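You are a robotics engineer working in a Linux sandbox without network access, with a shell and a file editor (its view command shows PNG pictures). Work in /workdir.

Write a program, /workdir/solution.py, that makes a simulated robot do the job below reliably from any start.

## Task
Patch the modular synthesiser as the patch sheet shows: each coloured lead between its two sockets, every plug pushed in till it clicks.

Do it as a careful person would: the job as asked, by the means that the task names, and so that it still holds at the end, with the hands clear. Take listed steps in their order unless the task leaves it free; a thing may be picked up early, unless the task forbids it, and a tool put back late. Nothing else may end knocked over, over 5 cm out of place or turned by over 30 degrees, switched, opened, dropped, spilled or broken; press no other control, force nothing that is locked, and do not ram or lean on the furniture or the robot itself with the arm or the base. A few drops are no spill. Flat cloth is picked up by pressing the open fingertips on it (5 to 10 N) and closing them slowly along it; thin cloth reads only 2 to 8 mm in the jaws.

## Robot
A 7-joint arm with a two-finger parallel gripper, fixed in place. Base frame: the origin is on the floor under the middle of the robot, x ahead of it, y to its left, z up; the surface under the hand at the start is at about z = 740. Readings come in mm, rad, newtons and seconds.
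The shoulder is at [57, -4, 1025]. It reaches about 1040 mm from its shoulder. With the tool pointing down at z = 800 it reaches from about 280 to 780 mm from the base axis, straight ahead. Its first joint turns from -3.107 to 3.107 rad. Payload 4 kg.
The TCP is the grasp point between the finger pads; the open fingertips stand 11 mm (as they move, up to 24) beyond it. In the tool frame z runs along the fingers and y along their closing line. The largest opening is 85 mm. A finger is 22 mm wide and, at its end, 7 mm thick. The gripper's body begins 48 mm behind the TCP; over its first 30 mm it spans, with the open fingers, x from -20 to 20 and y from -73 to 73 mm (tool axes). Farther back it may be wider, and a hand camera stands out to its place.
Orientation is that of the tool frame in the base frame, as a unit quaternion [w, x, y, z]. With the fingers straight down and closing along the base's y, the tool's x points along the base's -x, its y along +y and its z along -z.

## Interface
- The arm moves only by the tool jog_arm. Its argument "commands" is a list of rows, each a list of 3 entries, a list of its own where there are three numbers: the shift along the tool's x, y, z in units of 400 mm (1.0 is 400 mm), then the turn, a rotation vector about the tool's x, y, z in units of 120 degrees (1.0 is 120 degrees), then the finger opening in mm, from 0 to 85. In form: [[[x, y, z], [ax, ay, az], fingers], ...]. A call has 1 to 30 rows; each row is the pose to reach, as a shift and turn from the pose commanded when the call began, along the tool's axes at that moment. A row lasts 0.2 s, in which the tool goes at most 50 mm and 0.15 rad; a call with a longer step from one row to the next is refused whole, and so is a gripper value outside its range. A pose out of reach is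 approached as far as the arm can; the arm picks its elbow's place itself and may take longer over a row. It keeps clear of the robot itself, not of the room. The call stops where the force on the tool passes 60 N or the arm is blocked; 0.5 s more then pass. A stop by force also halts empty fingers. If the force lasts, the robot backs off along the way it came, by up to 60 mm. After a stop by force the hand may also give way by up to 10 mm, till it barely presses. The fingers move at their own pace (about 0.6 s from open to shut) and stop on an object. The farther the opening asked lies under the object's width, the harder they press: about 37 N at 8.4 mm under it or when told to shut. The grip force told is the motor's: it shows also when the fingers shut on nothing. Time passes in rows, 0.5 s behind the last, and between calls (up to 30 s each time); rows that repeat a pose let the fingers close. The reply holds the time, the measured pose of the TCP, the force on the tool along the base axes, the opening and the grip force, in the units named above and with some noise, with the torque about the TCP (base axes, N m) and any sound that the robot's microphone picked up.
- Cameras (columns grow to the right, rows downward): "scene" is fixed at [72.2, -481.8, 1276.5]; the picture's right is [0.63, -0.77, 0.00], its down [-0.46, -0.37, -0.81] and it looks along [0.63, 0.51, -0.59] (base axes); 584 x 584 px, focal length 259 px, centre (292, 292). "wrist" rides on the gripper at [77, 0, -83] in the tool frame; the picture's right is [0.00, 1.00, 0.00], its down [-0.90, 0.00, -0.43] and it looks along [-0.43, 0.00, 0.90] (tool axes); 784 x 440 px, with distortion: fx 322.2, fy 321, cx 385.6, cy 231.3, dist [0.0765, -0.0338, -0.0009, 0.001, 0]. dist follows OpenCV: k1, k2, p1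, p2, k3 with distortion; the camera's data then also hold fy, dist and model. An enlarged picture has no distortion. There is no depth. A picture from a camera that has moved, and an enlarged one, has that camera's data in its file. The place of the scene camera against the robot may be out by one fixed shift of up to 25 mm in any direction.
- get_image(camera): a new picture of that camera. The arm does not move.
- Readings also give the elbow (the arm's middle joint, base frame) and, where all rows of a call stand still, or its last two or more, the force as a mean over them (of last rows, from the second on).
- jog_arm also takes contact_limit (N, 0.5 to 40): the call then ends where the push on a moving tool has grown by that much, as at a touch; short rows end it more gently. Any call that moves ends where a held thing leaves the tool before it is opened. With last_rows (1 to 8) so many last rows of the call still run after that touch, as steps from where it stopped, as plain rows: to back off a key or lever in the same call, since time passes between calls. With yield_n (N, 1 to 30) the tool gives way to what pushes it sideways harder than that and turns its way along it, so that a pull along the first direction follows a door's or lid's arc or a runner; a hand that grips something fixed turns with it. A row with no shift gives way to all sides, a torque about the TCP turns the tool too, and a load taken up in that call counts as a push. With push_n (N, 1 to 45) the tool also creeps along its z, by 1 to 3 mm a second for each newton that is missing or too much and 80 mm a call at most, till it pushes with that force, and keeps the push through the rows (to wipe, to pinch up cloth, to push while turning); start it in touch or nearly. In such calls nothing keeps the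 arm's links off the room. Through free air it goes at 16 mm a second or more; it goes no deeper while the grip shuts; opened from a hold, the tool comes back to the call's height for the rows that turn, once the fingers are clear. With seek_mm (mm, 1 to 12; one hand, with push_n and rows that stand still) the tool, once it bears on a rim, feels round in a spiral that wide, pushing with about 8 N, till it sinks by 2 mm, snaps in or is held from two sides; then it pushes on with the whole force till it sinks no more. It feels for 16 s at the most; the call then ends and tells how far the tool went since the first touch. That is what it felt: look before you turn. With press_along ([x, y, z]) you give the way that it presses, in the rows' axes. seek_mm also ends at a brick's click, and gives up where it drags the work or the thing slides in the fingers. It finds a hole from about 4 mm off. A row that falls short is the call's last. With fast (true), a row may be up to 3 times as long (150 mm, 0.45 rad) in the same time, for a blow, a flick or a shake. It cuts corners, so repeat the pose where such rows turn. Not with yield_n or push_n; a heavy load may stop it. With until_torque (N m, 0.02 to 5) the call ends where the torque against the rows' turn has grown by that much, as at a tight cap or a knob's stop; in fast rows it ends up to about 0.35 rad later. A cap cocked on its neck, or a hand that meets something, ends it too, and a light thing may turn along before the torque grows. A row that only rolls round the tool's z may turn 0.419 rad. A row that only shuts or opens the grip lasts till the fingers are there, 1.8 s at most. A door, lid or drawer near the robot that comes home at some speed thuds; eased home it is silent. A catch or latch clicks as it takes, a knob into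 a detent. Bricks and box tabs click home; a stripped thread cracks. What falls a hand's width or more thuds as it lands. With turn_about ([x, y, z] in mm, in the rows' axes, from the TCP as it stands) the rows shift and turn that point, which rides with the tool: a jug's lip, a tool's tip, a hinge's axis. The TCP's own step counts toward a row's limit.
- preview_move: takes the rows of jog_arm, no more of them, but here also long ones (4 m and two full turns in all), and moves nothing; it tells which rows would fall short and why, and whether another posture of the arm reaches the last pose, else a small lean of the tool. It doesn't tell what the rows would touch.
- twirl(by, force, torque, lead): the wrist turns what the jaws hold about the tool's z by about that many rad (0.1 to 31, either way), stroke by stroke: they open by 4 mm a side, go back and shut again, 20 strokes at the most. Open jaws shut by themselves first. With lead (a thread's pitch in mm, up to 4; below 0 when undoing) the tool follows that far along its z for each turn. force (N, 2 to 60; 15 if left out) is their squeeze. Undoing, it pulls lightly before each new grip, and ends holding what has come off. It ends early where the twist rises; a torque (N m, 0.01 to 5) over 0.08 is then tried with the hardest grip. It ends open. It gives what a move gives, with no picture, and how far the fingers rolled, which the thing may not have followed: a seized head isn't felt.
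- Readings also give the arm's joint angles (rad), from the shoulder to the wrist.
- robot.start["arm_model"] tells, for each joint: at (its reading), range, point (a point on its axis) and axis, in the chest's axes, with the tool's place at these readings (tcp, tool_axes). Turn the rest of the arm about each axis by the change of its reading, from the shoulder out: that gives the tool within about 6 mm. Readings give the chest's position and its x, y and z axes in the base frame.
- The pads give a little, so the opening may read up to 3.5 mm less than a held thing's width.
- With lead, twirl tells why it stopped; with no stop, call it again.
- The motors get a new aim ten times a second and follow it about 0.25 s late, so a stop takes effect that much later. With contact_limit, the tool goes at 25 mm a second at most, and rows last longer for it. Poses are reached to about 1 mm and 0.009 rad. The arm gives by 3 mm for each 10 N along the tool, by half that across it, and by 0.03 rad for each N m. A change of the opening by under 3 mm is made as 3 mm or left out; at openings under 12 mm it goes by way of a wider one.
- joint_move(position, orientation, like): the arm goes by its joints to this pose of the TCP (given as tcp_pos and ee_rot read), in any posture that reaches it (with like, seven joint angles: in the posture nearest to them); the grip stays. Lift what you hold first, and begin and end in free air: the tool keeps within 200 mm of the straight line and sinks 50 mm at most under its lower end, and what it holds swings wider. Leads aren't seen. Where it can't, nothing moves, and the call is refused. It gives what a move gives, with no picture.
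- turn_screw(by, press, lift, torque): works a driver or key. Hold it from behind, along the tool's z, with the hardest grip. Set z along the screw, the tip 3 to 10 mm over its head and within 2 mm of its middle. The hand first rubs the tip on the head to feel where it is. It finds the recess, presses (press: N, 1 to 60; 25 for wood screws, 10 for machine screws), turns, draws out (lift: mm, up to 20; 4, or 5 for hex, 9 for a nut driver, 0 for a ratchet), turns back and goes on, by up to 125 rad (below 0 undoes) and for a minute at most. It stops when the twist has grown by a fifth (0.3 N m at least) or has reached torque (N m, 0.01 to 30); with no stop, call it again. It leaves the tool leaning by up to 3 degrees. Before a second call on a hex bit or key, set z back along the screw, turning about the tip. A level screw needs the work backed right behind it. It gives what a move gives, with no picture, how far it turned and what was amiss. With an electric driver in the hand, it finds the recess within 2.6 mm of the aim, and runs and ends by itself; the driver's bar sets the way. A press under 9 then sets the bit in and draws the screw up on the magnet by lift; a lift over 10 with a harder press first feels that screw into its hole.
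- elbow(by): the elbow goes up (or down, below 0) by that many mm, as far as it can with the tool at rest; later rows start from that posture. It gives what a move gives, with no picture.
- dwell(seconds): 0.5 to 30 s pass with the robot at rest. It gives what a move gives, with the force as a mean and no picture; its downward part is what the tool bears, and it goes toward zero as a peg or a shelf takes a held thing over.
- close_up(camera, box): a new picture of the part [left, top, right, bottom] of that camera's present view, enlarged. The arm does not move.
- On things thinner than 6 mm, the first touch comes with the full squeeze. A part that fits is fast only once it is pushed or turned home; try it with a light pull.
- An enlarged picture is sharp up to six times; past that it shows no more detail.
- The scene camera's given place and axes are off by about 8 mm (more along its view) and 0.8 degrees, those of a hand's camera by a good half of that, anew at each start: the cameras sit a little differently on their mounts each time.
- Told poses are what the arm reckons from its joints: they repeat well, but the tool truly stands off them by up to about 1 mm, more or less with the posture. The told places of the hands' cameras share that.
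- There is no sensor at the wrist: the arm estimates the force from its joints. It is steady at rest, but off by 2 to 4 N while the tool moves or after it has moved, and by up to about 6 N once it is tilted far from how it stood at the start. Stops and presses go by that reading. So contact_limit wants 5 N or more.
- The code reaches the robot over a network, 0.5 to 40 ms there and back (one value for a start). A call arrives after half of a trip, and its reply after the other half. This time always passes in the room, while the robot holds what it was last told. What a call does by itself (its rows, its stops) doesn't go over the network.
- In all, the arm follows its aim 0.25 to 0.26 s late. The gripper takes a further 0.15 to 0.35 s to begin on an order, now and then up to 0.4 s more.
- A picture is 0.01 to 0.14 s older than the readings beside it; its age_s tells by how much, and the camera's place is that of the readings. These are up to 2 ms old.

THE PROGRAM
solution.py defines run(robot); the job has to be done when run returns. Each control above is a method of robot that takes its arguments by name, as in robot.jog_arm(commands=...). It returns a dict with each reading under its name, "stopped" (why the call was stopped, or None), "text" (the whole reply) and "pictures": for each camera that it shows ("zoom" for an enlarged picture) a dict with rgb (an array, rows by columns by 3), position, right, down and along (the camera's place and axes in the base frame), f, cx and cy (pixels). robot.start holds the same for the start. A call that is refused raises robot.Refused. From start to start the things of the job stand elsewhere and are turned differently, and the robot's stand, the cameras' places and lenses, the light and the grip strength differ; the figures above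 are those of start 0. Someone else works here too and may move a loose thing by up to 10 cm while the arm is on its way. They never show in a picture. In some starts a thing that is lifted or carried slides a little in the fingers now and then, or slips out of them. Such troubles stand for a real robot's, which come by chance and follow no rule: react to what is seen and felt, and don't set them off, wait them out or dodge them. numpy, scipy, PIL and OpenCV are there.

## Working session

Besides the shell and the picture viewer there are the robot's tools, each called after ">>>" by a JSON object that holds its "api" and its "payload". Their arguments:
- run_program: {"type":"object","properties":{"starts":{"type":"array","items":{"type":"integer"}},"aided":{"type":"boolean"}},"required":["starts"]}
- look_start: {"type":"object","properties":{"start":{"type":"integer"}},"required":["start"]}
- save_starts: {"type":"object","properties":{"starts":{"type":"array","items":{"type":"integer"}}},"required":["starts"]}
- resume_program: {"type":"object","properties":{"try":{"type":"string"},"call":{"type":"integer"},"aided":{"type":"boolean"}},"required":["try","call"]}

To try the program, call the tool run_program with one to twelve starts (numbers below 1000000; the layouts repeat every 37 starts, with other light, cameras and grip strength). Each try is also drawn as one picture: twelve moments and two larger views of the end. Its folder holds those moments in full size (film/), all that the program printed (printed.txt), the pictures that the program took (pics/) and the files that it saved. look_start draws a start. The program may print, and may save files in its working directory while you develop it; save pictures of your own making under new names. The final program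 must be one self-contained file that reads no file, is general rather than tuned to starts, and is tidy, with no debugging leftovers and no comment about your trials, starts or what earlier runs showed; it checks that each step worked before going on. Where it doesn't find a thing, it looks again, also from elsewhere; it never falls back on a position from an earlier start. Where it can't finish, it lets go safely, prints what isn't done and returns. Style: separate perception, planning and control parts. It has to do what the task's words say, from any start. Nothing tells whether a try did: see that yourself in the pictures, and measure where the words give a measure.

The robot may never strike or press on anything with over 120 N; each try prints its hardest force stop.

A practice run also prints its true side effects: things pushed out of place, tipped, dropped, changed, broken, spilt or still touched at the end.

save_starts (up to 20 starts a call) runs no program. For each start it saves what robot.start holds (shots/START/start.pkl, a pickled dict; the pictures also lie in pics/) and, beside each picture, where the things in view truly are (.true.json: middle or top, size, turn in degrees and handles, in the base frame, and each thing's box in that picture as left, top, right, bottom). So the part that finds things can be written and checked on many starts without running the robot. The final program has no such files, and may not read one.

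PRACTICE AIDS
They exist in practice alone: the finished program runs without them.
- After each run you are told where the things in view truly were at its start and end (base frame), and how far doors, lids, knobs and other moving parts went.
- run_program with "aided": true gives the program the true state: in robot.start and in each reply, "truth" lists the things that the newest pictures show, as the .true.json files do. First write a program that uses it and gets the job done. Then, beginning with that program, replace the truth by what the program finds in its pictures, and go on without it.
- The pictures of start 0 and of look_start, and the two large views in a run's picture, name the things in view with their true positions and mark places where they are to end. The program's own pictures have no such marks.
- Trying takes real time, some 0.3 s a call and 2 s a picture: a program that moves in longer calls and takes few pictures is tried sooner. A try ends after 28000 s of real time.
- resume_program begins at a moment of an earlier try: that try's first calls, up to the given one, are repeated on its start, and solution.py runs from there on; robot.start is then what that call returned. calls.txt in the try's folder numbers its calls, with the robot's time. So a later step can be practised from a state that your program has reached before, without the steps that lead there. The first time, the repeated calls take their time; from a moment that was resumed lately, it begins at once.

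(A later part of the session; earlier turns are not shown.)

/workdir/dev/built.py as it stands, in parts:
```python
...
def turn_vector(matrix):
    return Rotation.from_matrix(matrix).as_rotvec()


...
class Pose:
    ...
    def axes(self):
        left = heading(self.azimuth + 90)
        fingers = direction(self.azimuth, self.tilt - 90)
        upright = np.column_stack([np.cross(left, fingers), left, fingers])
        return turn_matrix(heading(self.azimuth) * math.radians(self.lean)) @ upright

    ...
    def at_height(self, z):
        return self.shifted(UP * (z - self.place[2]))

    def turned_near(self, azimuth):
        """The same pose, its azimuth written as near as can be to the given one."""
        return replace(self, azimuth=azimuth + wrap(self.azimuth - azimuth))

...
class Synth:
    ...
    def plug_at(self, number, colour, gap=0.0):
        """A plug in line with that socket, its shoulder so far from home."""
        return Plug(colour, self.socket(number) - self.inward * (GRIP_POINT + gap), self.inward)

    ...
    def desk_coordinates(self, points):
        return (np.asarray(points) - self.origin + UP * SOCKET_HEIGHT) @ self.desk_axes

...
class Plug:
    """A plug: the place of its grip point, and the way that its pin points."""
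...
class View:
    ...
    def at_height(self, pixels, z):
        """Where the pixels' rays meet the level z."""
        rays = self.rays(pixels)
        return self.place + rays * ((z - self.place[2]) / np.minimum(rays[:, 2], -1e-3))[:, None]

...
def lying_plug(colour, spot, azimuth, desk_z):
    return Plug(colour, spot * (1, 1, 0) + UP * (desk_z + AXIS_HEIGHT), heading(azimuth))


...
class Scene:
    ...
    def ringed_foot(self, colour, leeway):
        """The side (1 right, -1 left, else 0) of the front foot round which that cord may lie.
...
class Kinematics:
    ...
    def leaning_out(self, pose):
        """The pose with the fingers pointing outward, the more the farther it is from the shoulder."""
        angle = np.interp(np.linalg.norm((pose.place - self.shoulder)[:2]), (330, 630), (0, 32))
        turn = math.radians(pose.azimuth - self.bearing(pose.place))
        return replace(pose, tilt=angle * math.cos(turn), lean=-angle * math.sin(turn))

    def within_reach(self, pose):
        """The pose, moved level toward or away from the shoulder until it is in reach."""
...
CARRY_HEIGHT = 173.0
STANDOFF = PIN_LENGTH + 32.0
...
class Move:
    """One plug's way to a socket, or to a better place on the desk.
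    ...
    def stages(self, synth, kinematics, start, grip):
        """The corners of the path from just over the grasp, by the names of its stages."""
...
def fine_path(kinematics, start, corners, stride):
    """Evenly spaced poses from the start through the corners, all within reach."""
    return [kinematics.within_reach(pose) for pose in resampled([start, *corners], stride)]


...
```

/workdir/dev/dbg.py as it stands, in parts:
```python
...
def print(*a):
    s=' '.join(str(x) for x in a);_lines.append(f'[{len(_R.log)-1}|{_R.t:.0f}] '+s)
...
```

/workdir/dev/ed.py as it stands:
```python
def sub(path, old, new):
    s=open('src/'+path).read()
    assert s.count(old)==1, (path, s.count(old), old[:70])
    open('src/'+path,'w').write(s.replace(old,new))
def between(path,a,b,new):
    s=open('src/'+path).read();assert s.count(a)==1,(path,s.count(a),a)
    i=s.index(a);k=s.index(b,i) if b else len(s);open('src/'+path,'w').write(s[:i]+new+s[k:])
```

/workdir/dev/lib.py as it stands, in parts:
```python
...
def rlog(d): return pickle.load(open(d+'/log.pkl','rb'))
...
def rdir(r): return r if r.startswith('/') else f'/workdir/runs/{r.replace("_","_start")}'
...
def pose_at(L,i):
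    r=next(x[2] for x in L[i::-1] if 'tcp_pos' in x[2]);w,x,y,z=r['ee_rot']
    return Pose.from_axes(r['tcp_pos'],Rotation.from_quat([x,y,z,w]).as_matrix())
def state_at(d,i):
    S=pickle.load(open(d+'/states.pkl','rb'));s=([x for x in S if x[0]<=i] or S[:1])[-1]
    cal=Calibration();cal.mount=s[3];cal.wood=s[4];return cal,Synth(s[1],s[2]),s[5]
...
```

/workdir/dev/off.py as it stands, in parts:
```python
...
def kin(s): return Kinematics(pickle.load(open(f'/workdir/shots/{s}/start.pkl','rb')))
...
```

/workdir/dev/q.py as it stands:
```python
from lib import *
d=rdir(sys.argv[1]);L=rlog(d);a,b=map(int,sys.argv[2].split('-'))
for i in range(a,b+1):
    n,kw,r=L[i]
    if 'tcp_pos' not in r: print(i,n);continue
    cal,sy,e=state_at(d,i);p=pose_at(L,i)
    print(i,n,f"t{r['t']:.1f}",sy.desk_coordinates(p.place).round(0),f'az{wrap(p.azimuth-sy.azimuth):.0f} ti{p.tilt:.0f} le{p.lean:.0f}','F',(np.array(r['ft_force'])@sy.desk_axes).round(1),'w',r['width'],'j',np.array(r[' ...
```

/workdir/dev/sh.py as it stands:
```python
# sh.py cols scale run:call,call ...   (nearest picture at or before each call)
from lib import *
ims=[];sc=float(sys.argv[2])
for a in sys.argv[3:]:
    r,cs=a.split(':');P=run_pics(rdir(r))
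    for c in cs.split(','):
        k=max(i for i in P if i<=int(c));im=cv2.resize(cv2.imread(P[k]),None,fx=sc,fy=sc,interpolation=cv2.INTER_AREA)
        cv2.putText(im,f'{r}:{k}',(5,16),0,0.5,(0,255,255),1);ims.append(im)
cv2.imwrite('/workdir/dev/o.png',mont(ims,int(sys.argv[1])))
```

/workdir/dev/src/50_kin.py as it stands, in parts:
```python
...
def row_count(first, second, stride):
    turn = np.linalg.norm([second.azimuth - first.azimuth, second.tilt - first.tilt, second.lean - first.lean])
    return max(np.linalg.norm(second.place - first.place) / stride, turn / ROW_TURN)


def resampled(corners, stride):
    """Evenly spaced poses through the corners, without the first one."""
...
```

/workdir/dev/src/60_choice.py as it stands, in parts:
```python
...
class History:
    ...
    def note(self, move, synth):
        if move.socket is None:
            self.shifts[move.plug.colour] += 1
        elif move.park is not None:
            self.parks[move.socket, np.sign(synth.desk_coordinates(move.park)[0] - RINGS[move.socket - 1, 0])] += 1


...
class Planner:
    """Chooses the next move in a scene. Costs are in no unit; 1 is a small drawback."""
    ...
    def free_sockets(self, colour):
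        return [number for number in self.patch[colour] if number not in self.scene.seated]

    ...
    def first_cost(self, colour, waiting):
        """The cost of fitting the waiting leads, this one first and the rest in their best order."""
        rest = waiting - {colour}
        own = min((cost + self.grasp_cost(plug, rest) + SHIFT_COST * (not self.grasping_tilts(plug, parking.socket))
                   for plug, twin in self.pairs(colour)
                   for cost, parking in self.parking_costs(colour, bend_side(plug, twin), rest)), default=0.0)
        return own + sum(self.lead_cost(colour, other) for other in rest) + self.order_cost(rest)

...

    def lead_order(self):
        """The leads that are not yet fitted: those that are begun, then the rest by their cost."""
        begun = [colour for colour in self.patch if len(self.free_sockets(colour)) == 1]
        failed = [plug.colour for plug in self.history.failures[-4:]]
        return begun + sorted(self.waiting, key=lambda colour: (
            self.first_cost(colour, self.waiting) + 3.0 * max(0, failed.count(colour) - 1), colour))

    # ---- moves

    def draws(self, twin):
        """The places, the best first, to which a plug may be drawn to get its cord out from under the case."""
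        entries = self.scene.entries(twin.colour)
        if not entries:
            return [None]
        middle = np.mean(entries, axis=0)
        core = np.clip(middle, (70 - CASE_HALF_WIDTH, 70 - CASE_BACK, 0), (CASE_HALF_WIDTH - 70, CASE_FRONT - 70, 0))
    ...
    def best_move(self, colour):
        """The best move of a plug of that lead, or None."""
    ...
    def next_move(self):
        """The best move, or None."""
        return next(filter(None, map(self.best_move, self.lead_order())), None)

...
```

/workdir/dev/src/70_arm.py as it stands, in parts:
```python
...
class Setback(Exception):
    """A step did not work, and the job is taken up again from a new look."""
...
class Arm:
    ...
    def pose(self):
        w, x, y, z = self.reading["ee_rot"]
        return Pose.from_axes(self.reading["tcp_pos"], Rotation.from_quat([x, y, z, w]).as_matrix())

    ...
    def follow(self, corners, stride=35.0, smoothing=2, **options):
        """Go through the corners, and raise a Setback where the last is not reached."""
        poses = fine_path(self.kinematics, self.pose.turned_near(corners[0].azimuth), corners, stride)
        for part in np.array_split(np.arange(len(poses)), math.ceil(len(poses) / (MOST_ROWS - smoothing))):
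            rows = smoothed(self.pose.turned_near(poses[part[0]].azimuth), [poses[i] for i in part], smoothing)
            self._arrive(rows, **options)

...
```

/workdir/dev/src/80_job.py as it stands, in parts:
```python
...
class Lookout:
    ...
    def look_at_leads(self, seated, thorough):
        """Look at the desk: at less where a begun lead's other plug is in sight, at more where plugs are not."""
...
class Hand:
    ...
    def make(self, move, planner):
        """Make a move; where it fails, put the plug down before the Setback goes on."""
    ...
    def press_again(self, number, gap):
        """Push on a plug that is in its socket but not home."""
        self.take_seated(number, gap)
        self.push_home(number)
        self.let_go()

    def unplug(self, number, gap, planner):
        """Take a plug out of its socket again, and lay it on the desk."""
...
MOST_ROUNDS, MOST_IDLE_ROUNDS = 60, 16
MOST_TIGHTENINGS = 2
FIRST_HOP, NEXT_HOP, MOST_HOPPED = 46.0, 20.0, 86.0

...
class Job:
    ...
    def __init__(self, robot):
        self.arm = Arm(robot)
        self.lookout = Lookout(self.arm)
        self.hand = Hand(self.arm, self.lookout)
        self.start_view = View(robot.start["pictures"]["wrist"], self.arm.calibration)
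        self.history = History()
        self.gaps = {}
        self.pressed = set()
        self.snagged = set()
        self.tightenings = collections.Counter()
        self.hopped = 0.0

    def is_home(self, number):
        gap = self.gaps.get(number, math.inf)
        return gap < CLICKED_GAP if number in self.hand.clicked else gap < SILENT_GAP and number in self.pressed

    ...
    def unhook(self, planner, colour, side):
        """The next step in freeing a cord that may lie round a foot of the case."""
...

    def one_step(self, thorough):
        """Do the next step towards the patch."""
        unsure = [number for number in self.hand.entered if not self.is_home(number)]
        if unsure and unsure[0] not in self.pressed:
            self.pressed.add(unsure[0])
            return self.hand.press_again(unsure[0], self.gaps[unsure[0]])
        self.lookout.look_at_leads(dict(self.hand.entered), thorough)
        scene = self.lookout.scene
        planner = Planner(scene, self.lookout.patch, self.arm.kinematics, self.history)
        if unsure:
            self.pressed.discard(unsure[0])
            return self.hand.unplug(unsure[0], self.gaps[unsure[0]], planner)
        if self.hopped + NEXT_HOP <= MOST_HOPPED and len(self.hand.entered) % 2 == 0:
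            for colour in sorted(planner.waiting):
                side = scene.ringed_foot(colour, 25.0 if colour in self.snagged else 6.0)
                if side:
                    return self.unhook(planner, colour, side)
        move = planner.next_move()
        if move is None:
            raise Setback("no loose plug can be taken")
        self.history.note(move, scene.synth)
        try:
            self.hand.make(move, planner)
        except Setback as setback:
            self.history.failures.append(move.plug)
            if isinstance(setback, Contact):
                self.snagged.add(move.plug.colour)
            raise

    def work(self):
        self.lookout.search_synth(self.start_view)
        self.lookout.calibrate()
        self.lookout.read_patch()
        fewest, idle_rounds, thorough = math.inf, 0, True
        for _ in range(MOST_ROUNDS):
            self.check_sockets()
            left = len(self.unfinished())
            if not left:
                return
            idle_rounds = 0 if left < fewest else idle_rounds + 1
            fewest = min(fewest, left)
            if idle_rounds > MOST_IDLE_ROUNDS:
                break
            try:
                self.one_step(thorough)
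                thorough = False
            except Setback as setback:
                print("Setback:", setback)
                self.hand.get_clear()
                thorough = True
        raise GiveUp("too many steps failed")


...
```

```bash
cd /workdir/dev; rm -f o.png; python sh.py 2 1.0 018_37:325 018_51:444 018_44:391 018_63:405; python q.py 018_44 60-68; python q.py 018_51 46-55; python q.py 018_51 138-146
```

```text
60 jog_arm t196.3 [-188.   93.  113.] az65 ti22 le0 F [-0.2 -0.1 -0.6] w 23.9 j [ 1.2   0.64  0.26  1.73  2.38 -0.71  1.54] {} 2 
61 jog_arm t197.9 [-199.  112.   56.] az65 ti16 le-0 F [ 0.3  0.8 -0.1] w 23.9 j [ 1.29  0.73  0.27  1.76  2.4  -0.61  1.48] {} 5 
62 jog_arm t200.2 [-200.  111.   27.] az65 ti16 le0 F [-0.3  0.8  2. ] w 23.9 j [ 1.26  0.78  0.22  1.77  2.36 -0.55  1.53] {'contact_limit': 7.0} 6 
63 jog_arm t201.6 [-200.  111.   27.] az65 ti16 le-0 F [-0.2  0.5  1.7] w 14.7 j [ 1.26  0.78  0.23  1.77  2.37 -0.54  1.52] {} 2 
64 jog_arm t203.3 [-200.  110.   52.] az65 ti16 le-0 F [ 0.3  0.1 -0.8] w 14.7 j [ 1.28  0.74  0.26  1.76  2.4  -0.6   1.48] {'contact_limit': 14.0} 3 
65 close_up
66 jog_arm t204.4 [-200.  111.   51.] az66 ti16 le1 F [0.7 1.  0.3] w 14.7 j [ 1.28  0.74  0.26  1.75  2.41 -0.62  1.48] {} 3 
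67 jog_arm t205.3 [-201.  110.   52.] az65 ti16 le0 F [1.4 1.3 0. ] w 14.7 j [ 1.28  0.74  0.26  1.76  2.4  -0.6   1.48] {'contact_limit': 14.0} 2 
68 jog_arm t207.5 [-200.  111.   28.] az65 ti16 le0 F [ 0.7 -0.1  1.1] w 14.7 j [ 1.27  0.78  0.24  1.77  2.35 -0.56  1.54] {'contact_limit': 7.0} 6 
46 jog_arm t130.8 [223. -66. 215.] az0 ti23 le-4 F [-0.7  2.2 -0.9] w 23.4 j [ 1.06  0.44  0.58  1.77 -0.47  0.64 -2.55] {} 2 
47 jog_arm t132.3 [224. -66. 162.] az0 ti-0 le-0 F [-0.8  2.  -1. ] w 23.4 j [ 0.97  0.74  0.59  1.35 -0.41  1.18 -2.67] {} 5 
48 jog_arm t134.9 [223. -66. 148.] az0 ti-0 le-0 F [-0.   1.6 -0.1] w 23.4 j [ 0.97  0.75  0.58  1.37 -0.42  1.15 -2.66] {'contact_limit': 6} 11 stopped in row 11: the force on the tool changed by as much 
49 jog_arm t136.7 [223. -66. 149.] az-0 ti-0 le-0 F [-0.2  0.6  1.1] w 14.0 j [ 0.97  0.75  0.59  1.37 -0.42  1.15 -2.66] {} 2 
50 jog_arm t139.7 [ 222. -114.  154.] az7 ti1 le-0 F [-0.4  0.5 -0.3] w 0.0 j [ 0.93  0.83  0.55  1.16 -0.42  1.24 -2.61] {} 11 stopped in row 11: the held thing left the tool; the command
51 jog_arm t141.2 [ 222. -114.  154.] az7 ti1 le-0 F [-0.3  0.3 -0.2] w 24.1 j [ 0.93  0.83  0.55  1.16 -0.42  1.24 -2.61] {} 2 
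52 jog_arm t142.1 [ 222. -114.  158.] az7 ti1 le-0 F [ 0.3  0.6 -1.6] w 24.1 j [ 0.93  0.83  0.55  1.16 -0.42  1.25 -2.61] {} 2 
53 jog_arm t144.1 [ 223. -114.  150.] az7 ti0 le-0 F [-0.3  2.   0.4] w 24.1 j [ 0.92  0.84  0.55  1.17 -0.42  1.23 -2.61] {'contact_limit': 6} 11 stopped in row 7: the force on the tool changed by as much a
54 jog_arm t145.6 [ 222. -114.  185.] az7 ti1 le-0 F [ 0.5  1.4 -1. ] w 24.1 j [ 0.92  0.8   0.56  1.11 -0.41  1.31 -2.62] {} 5 
55 jog_arm t147.4 [ 222. -114.  215.] az7 ti27 le-7 F [ 0.6  1.8 -0.6] w 24.1 j [ 1.    0.49  0.5   1.71 -0.52  0.55 -2.4 ] {} 6 
138 jog_arm t398.6 [108.  85.  57.] az127 ti18 le0 F [-0.2  0.  -0.9] w 23.4 j [ 0.15  1.02 -0.98  1.64 -2.52 -1.1   1.85] {} 5 
139 jog_arm t401.0 [108.  84.  26.] az127 ti18 le-0 F [0.  0.7 0.3] w 23.4 j [ 0.16  1.07 -0.95  1.66 -2.48 -1.04  1.84] {'contact_limit': 7.0} 6 
140 jog_arm t402.3 [108.  84.  26.] az127 ti18 le-0 F [-0.2  0.8  0.3] w 14.3 j [ 0.16  1.07 -0.95  1.66 -2.48 -1.04  1.84] {} 2 
141 jog_arm t404.0 [110.  82.  51.] az127 ti17 le-0 F [ 3.8 -2.6 -3.5] w 14.3 j [ 0.16  1.02 -0.97  1.64 -2.52 -1.08  1.86] {'contact_limit': 14.0} 3 
142 close_up
143 jog_arm t407.3 [157. 109.  62.] az128 ti16 le-0 F [-0.5  0.5 -1.5] w 14.3 j [ 0.02  0.98 -1.    1.71 -2.49 -1.09  1.92] {'contact_limit': 9.0} 21 stopped in row 3: the force on the tool changed by as much a
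144 jog_arm t408.6 [127.  92.  57.] az127 ti17 le0 F [-0.6  0.8 -0.2] w 14.3 j [ 0.11  1.01 -0.99  1.66 -2.5  -1.09  1.86] {} 4 
145 jog_arm t409.5 [127.  93.  58.] az127 ti17 le-0 F [-1.4  1.  -0.8] w 14.3 j [ 0.1   1.   -0.99  1.68 -2.5  -1.09  1.86] {'contact_limit': 14.0} 2 
146 jog_arm t411.9 [127.  93.  27.] az127 ti17 le0 F [-1.4  1.7 -0.5] w 14.3 j [ 0.12  1.06 -0.96  1.68 -2.46 -1.04  1.85] {'contact_limit': 7.0} 6 
```

View /workdir/dev/o.png

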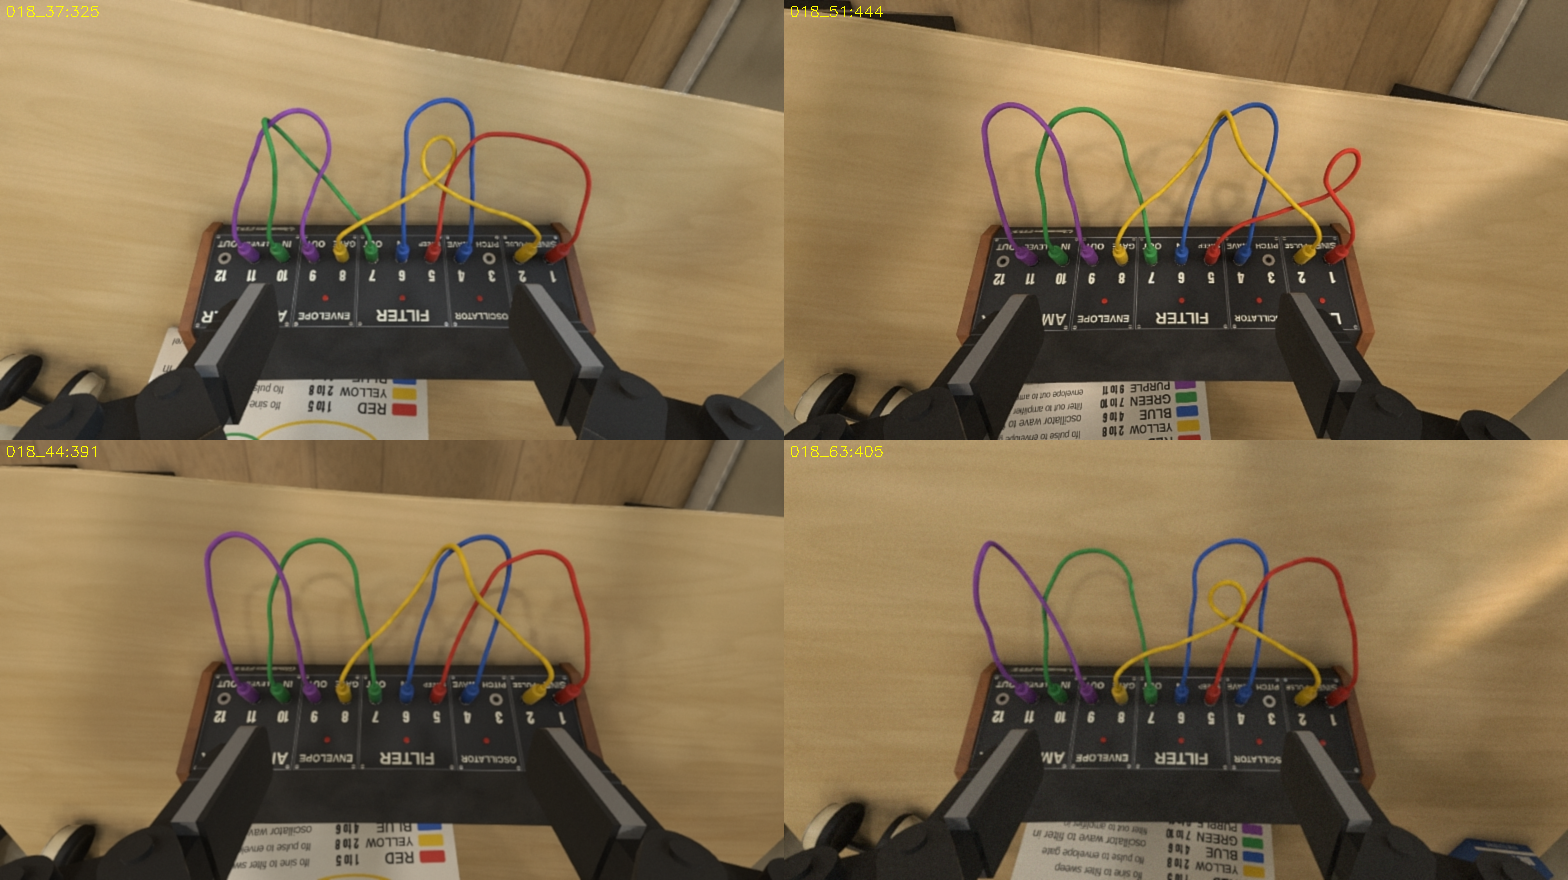

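```bash
cd /workdir/dev; python - <<'E'
from off import *
d=rdir('018_44');L=rlog(d);cal,sy,e=state_at(d,65);K=kin(7)
p=pose_at(L,64)
for first in (True,):
    over=K.within_reach(K.leaning_out(p).at_height(sy.desk_z+CARRY_HEIGHT))
    grip=Plug('blue',np.array([4,0,18.6]),np.array([-math.cos(.28),0,math.sin(.28)]))
    mv=Move(lying_plug('blue',p.place,p.azimuth,740),22,False,sy.plug_at(4,'blue',STANDOFF),-65,4)
    st=mv.stages(sy,K,p,grip)
    path=fine_path(K,p,st['lift'],25.)
    path2=fine_path(K,p,path,25.)
    for P in (path,path2):
      for a,b in zip([p]+P,P): print(sy.desk_coordinates(b.place).round(),round(b.azimuth),round(b.tilt),round(b.lean),round(np.linalg.norm(a.place-b.place)),round(np.linalg.norm(turn_vector(a.axes.T@b.axes)),3))
      print()
E
```

```text
[-200.  110.   76.] 113 16 -3 24 0.05
[-200.  110.   99.] 113 16 -6 24 0.05
[-200.  110.  123.] 113 16 -9 24 0.05
[-200.  110.  147.] 113 16 -11 24 0.05
[-200.  110.  171.] 113 16 -14 24 0.05
[-190.  106.  173.] 107 13 -13 11 0.13
[-179.  100.  173.] 101 9 -12 12 0.144
[-167.   95.  173.] 94 6 -10 12 0.142
[-156.   90.  173.] 88 2 -9 12 0.141
[-145.   85.  173.] 81 -1 -7 12 0.14
[-134.   79.  173.] 74 -5 -6 12 0.139
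[-123.   74.  173.] 68 -8 -4 12 0.137
[-112.   69.  173.] 61 -12 -3 12 0.136
[-101.   63.  173.] 55 -15 -1 12 0.135
[-90.  58. 173.] 48 -19 0 12 0.133

[-200.  110.   76.] 113 16 -3 24 0.05
[-200.  110.   99.] 113 16 -6 24 0.05
[-200.  110.  123.] 113 16 -9 24 0.05
[-200.  110.  146.] 113 16 -11 24 0.05
[-200.  110.  170.] 113 16 -14 24 0.05
[-189.  105.  173.] 107 13 -13 12 0.139
[-178.  100.  173.] 100 9 -12 12 0.143
[-167.   95.  173.] 94 6 -10 12 0.141
[-156.   90.  173.] 87 2 -9 12 0.14
[-145.   84.  173.] 81 -1 -7 12 0.139
[-134.   79.  173.] 74 -5 -6 12 0.138
[-123.   74.  173.] 68 -8 -4 12 0.136
[-112.   69.  173.] 61 -12 -3 12 0.135
[-101.   63.  173.] 55 -15 -1 12 0.134
[-90.  58. 173.] 48 -19 0 12 0.132
```

```bash
cd /workdir/dev; python - <<'E'
from ed import *
sub('50_kin.py','''    turn = np.linalg.norm([second.azimuth - first.azimuth, second.tilt - first.tilt, second.lean - first.lean])
''','''    """How many rows it takes from one pose to the other."""
    azimuth, tilt, lean = second.azimuth - first.azimuth, second.tilt - first.tilt, second.lean - first.lean
    skew = math.sin(math.radians(max(abs(first.lean), abs(second.lean))))
    turn = math.sqrt(azimuth ** 2 + tilt ** 2 + lean ** 2 + 2 * abs(azimuth * tilt) * skew)
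''')
sub('70_arm.py','''        poses = fine_path(self.kinematics, self.pose.turned_near(corners[0].azimuth), corners, stride)
''','''        start = self.pose.turned_near(corners[0].azimuth)
        poses = resampled([start, *fine_path(self.kinematics, start, corners, stride)], stride)
''')
j='80_job.py'
between(j,'    def one_step(self, thorough):','    def work(self):','''    def redo(self, number, planner):
        """Take the plug out of that socket, so that it can be put in afresh."""
        self.pressed.discard(number)
        self.second_tries[number] = 0
        self.hand.unplug(number, self.gaps[number], planner)

    def attempt(self, move, planner):
        self.history.note(move, planner.synth)
        try:
            self.hand.make(move, planner)
        except Setback as setback:
            self.history.failures.append(move.plug)
            if isinstance(setback, Contact):
                self.snagged.add(move.plug.colour)
            raise

    def finish_lead(self, number, planner, thorough):
        """Go on with the lead whose first plug is in that socket; where its other plug cannot be had, start afresh."""
        colour = self.hand.entered[number]
        move = planner.best_move(colour) if self.second_tries[number] < MOST_SECOND_TRIES else None
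        if move:
            self.second_tries[number] += 1
            self.attempt(move, planner)
        elif thorough:
            self.redo(number, planner)
        else:
            raise Setback(f"the other {colour} plug cannot be taken")

    def begin_lead(self, planner):
        """Begin the next lead, once no cord lies round a foot of the case."""
        if self.hopped + NEXT_HOP <= MOST_HOPPED:
            for colour in sorted(planner.waiting):
                side = planner.scene.ringed_foot(colour, 25.0 if colour in self.snagged else 6.0)
                if side:
                    return self.unhook(planner, colour, side)
        move = planner.next_move()
        if move is None:
            raise Setback("no loose plug can be taken")
        return self.attempt(move, planner)

    def one_step(self, thorough):
        """Do the next step towards the patch."""
        entered = self.hand.entered
        unsure = [number for number in entered if not self.is_home(number)]
        if unsure and unsure[0] not in self.pressed:
            self.pressed.add(unsure[0])
            return self.hand.press_again(unsure[0], self.gaps[unsure[0]])
        self.lookout.look_at_leads(dict(entered), thorough)
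        planner = Planner(self.lookout.scene, self.lookout.patch, self.arm.kinematics, self.history)
        begun = [number for number, colour in entered.items() if planner.free_sockets(colour)]
        if unsure:
            return self.redo(unsure[0], planner)
        if begun:
            return self.finish_lead(begun[0], planner, thorough)
        return self.begin_lead(planner)

''')
sub(j,'MOST_TIGHTENINGS = 2\n','MOST_TIGHTENINGS, MOST_SECOND_TRIES = 2, 4\n')
sub(j,'''        self.hopped = 0.0
''','''        self.second_tries = collections.Counter()
        self.hopped = 0.0
''')
between('60_choice.py','    def lead_order(self):','    # ---- moves','''    def lead_order(self):
        """The waiting leads, the best one to begin with first."""
        failed = [plug.colour for plug in self.history.failures[-4:]]
        return sorted(self.waiting, key=lambda colour: (
            self.first_cost(colour, self.waiting) + 3.0 * max(0, failed.count(colour) - 1), colour))

''')
sub('60_choice.py','"""The best move, or None."""','"""The best move towards beginning a lead, or None."""')
E
./mk.sh; python offplan.py 3
```

```text
2527 ../solution.py
3 RING g(-198,139,165)t0>(-205,259)/12 slack96 hop[9] b(54,163,-135)t22>4R/135F- g(-198,139,165)t22>7Rd/-165F- r(202,159,142)t22>5L/-142F- p(410,152,139)t0>(320,215)/0 y(-414,38,146)t22>8R/-146F+ [14s]
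```

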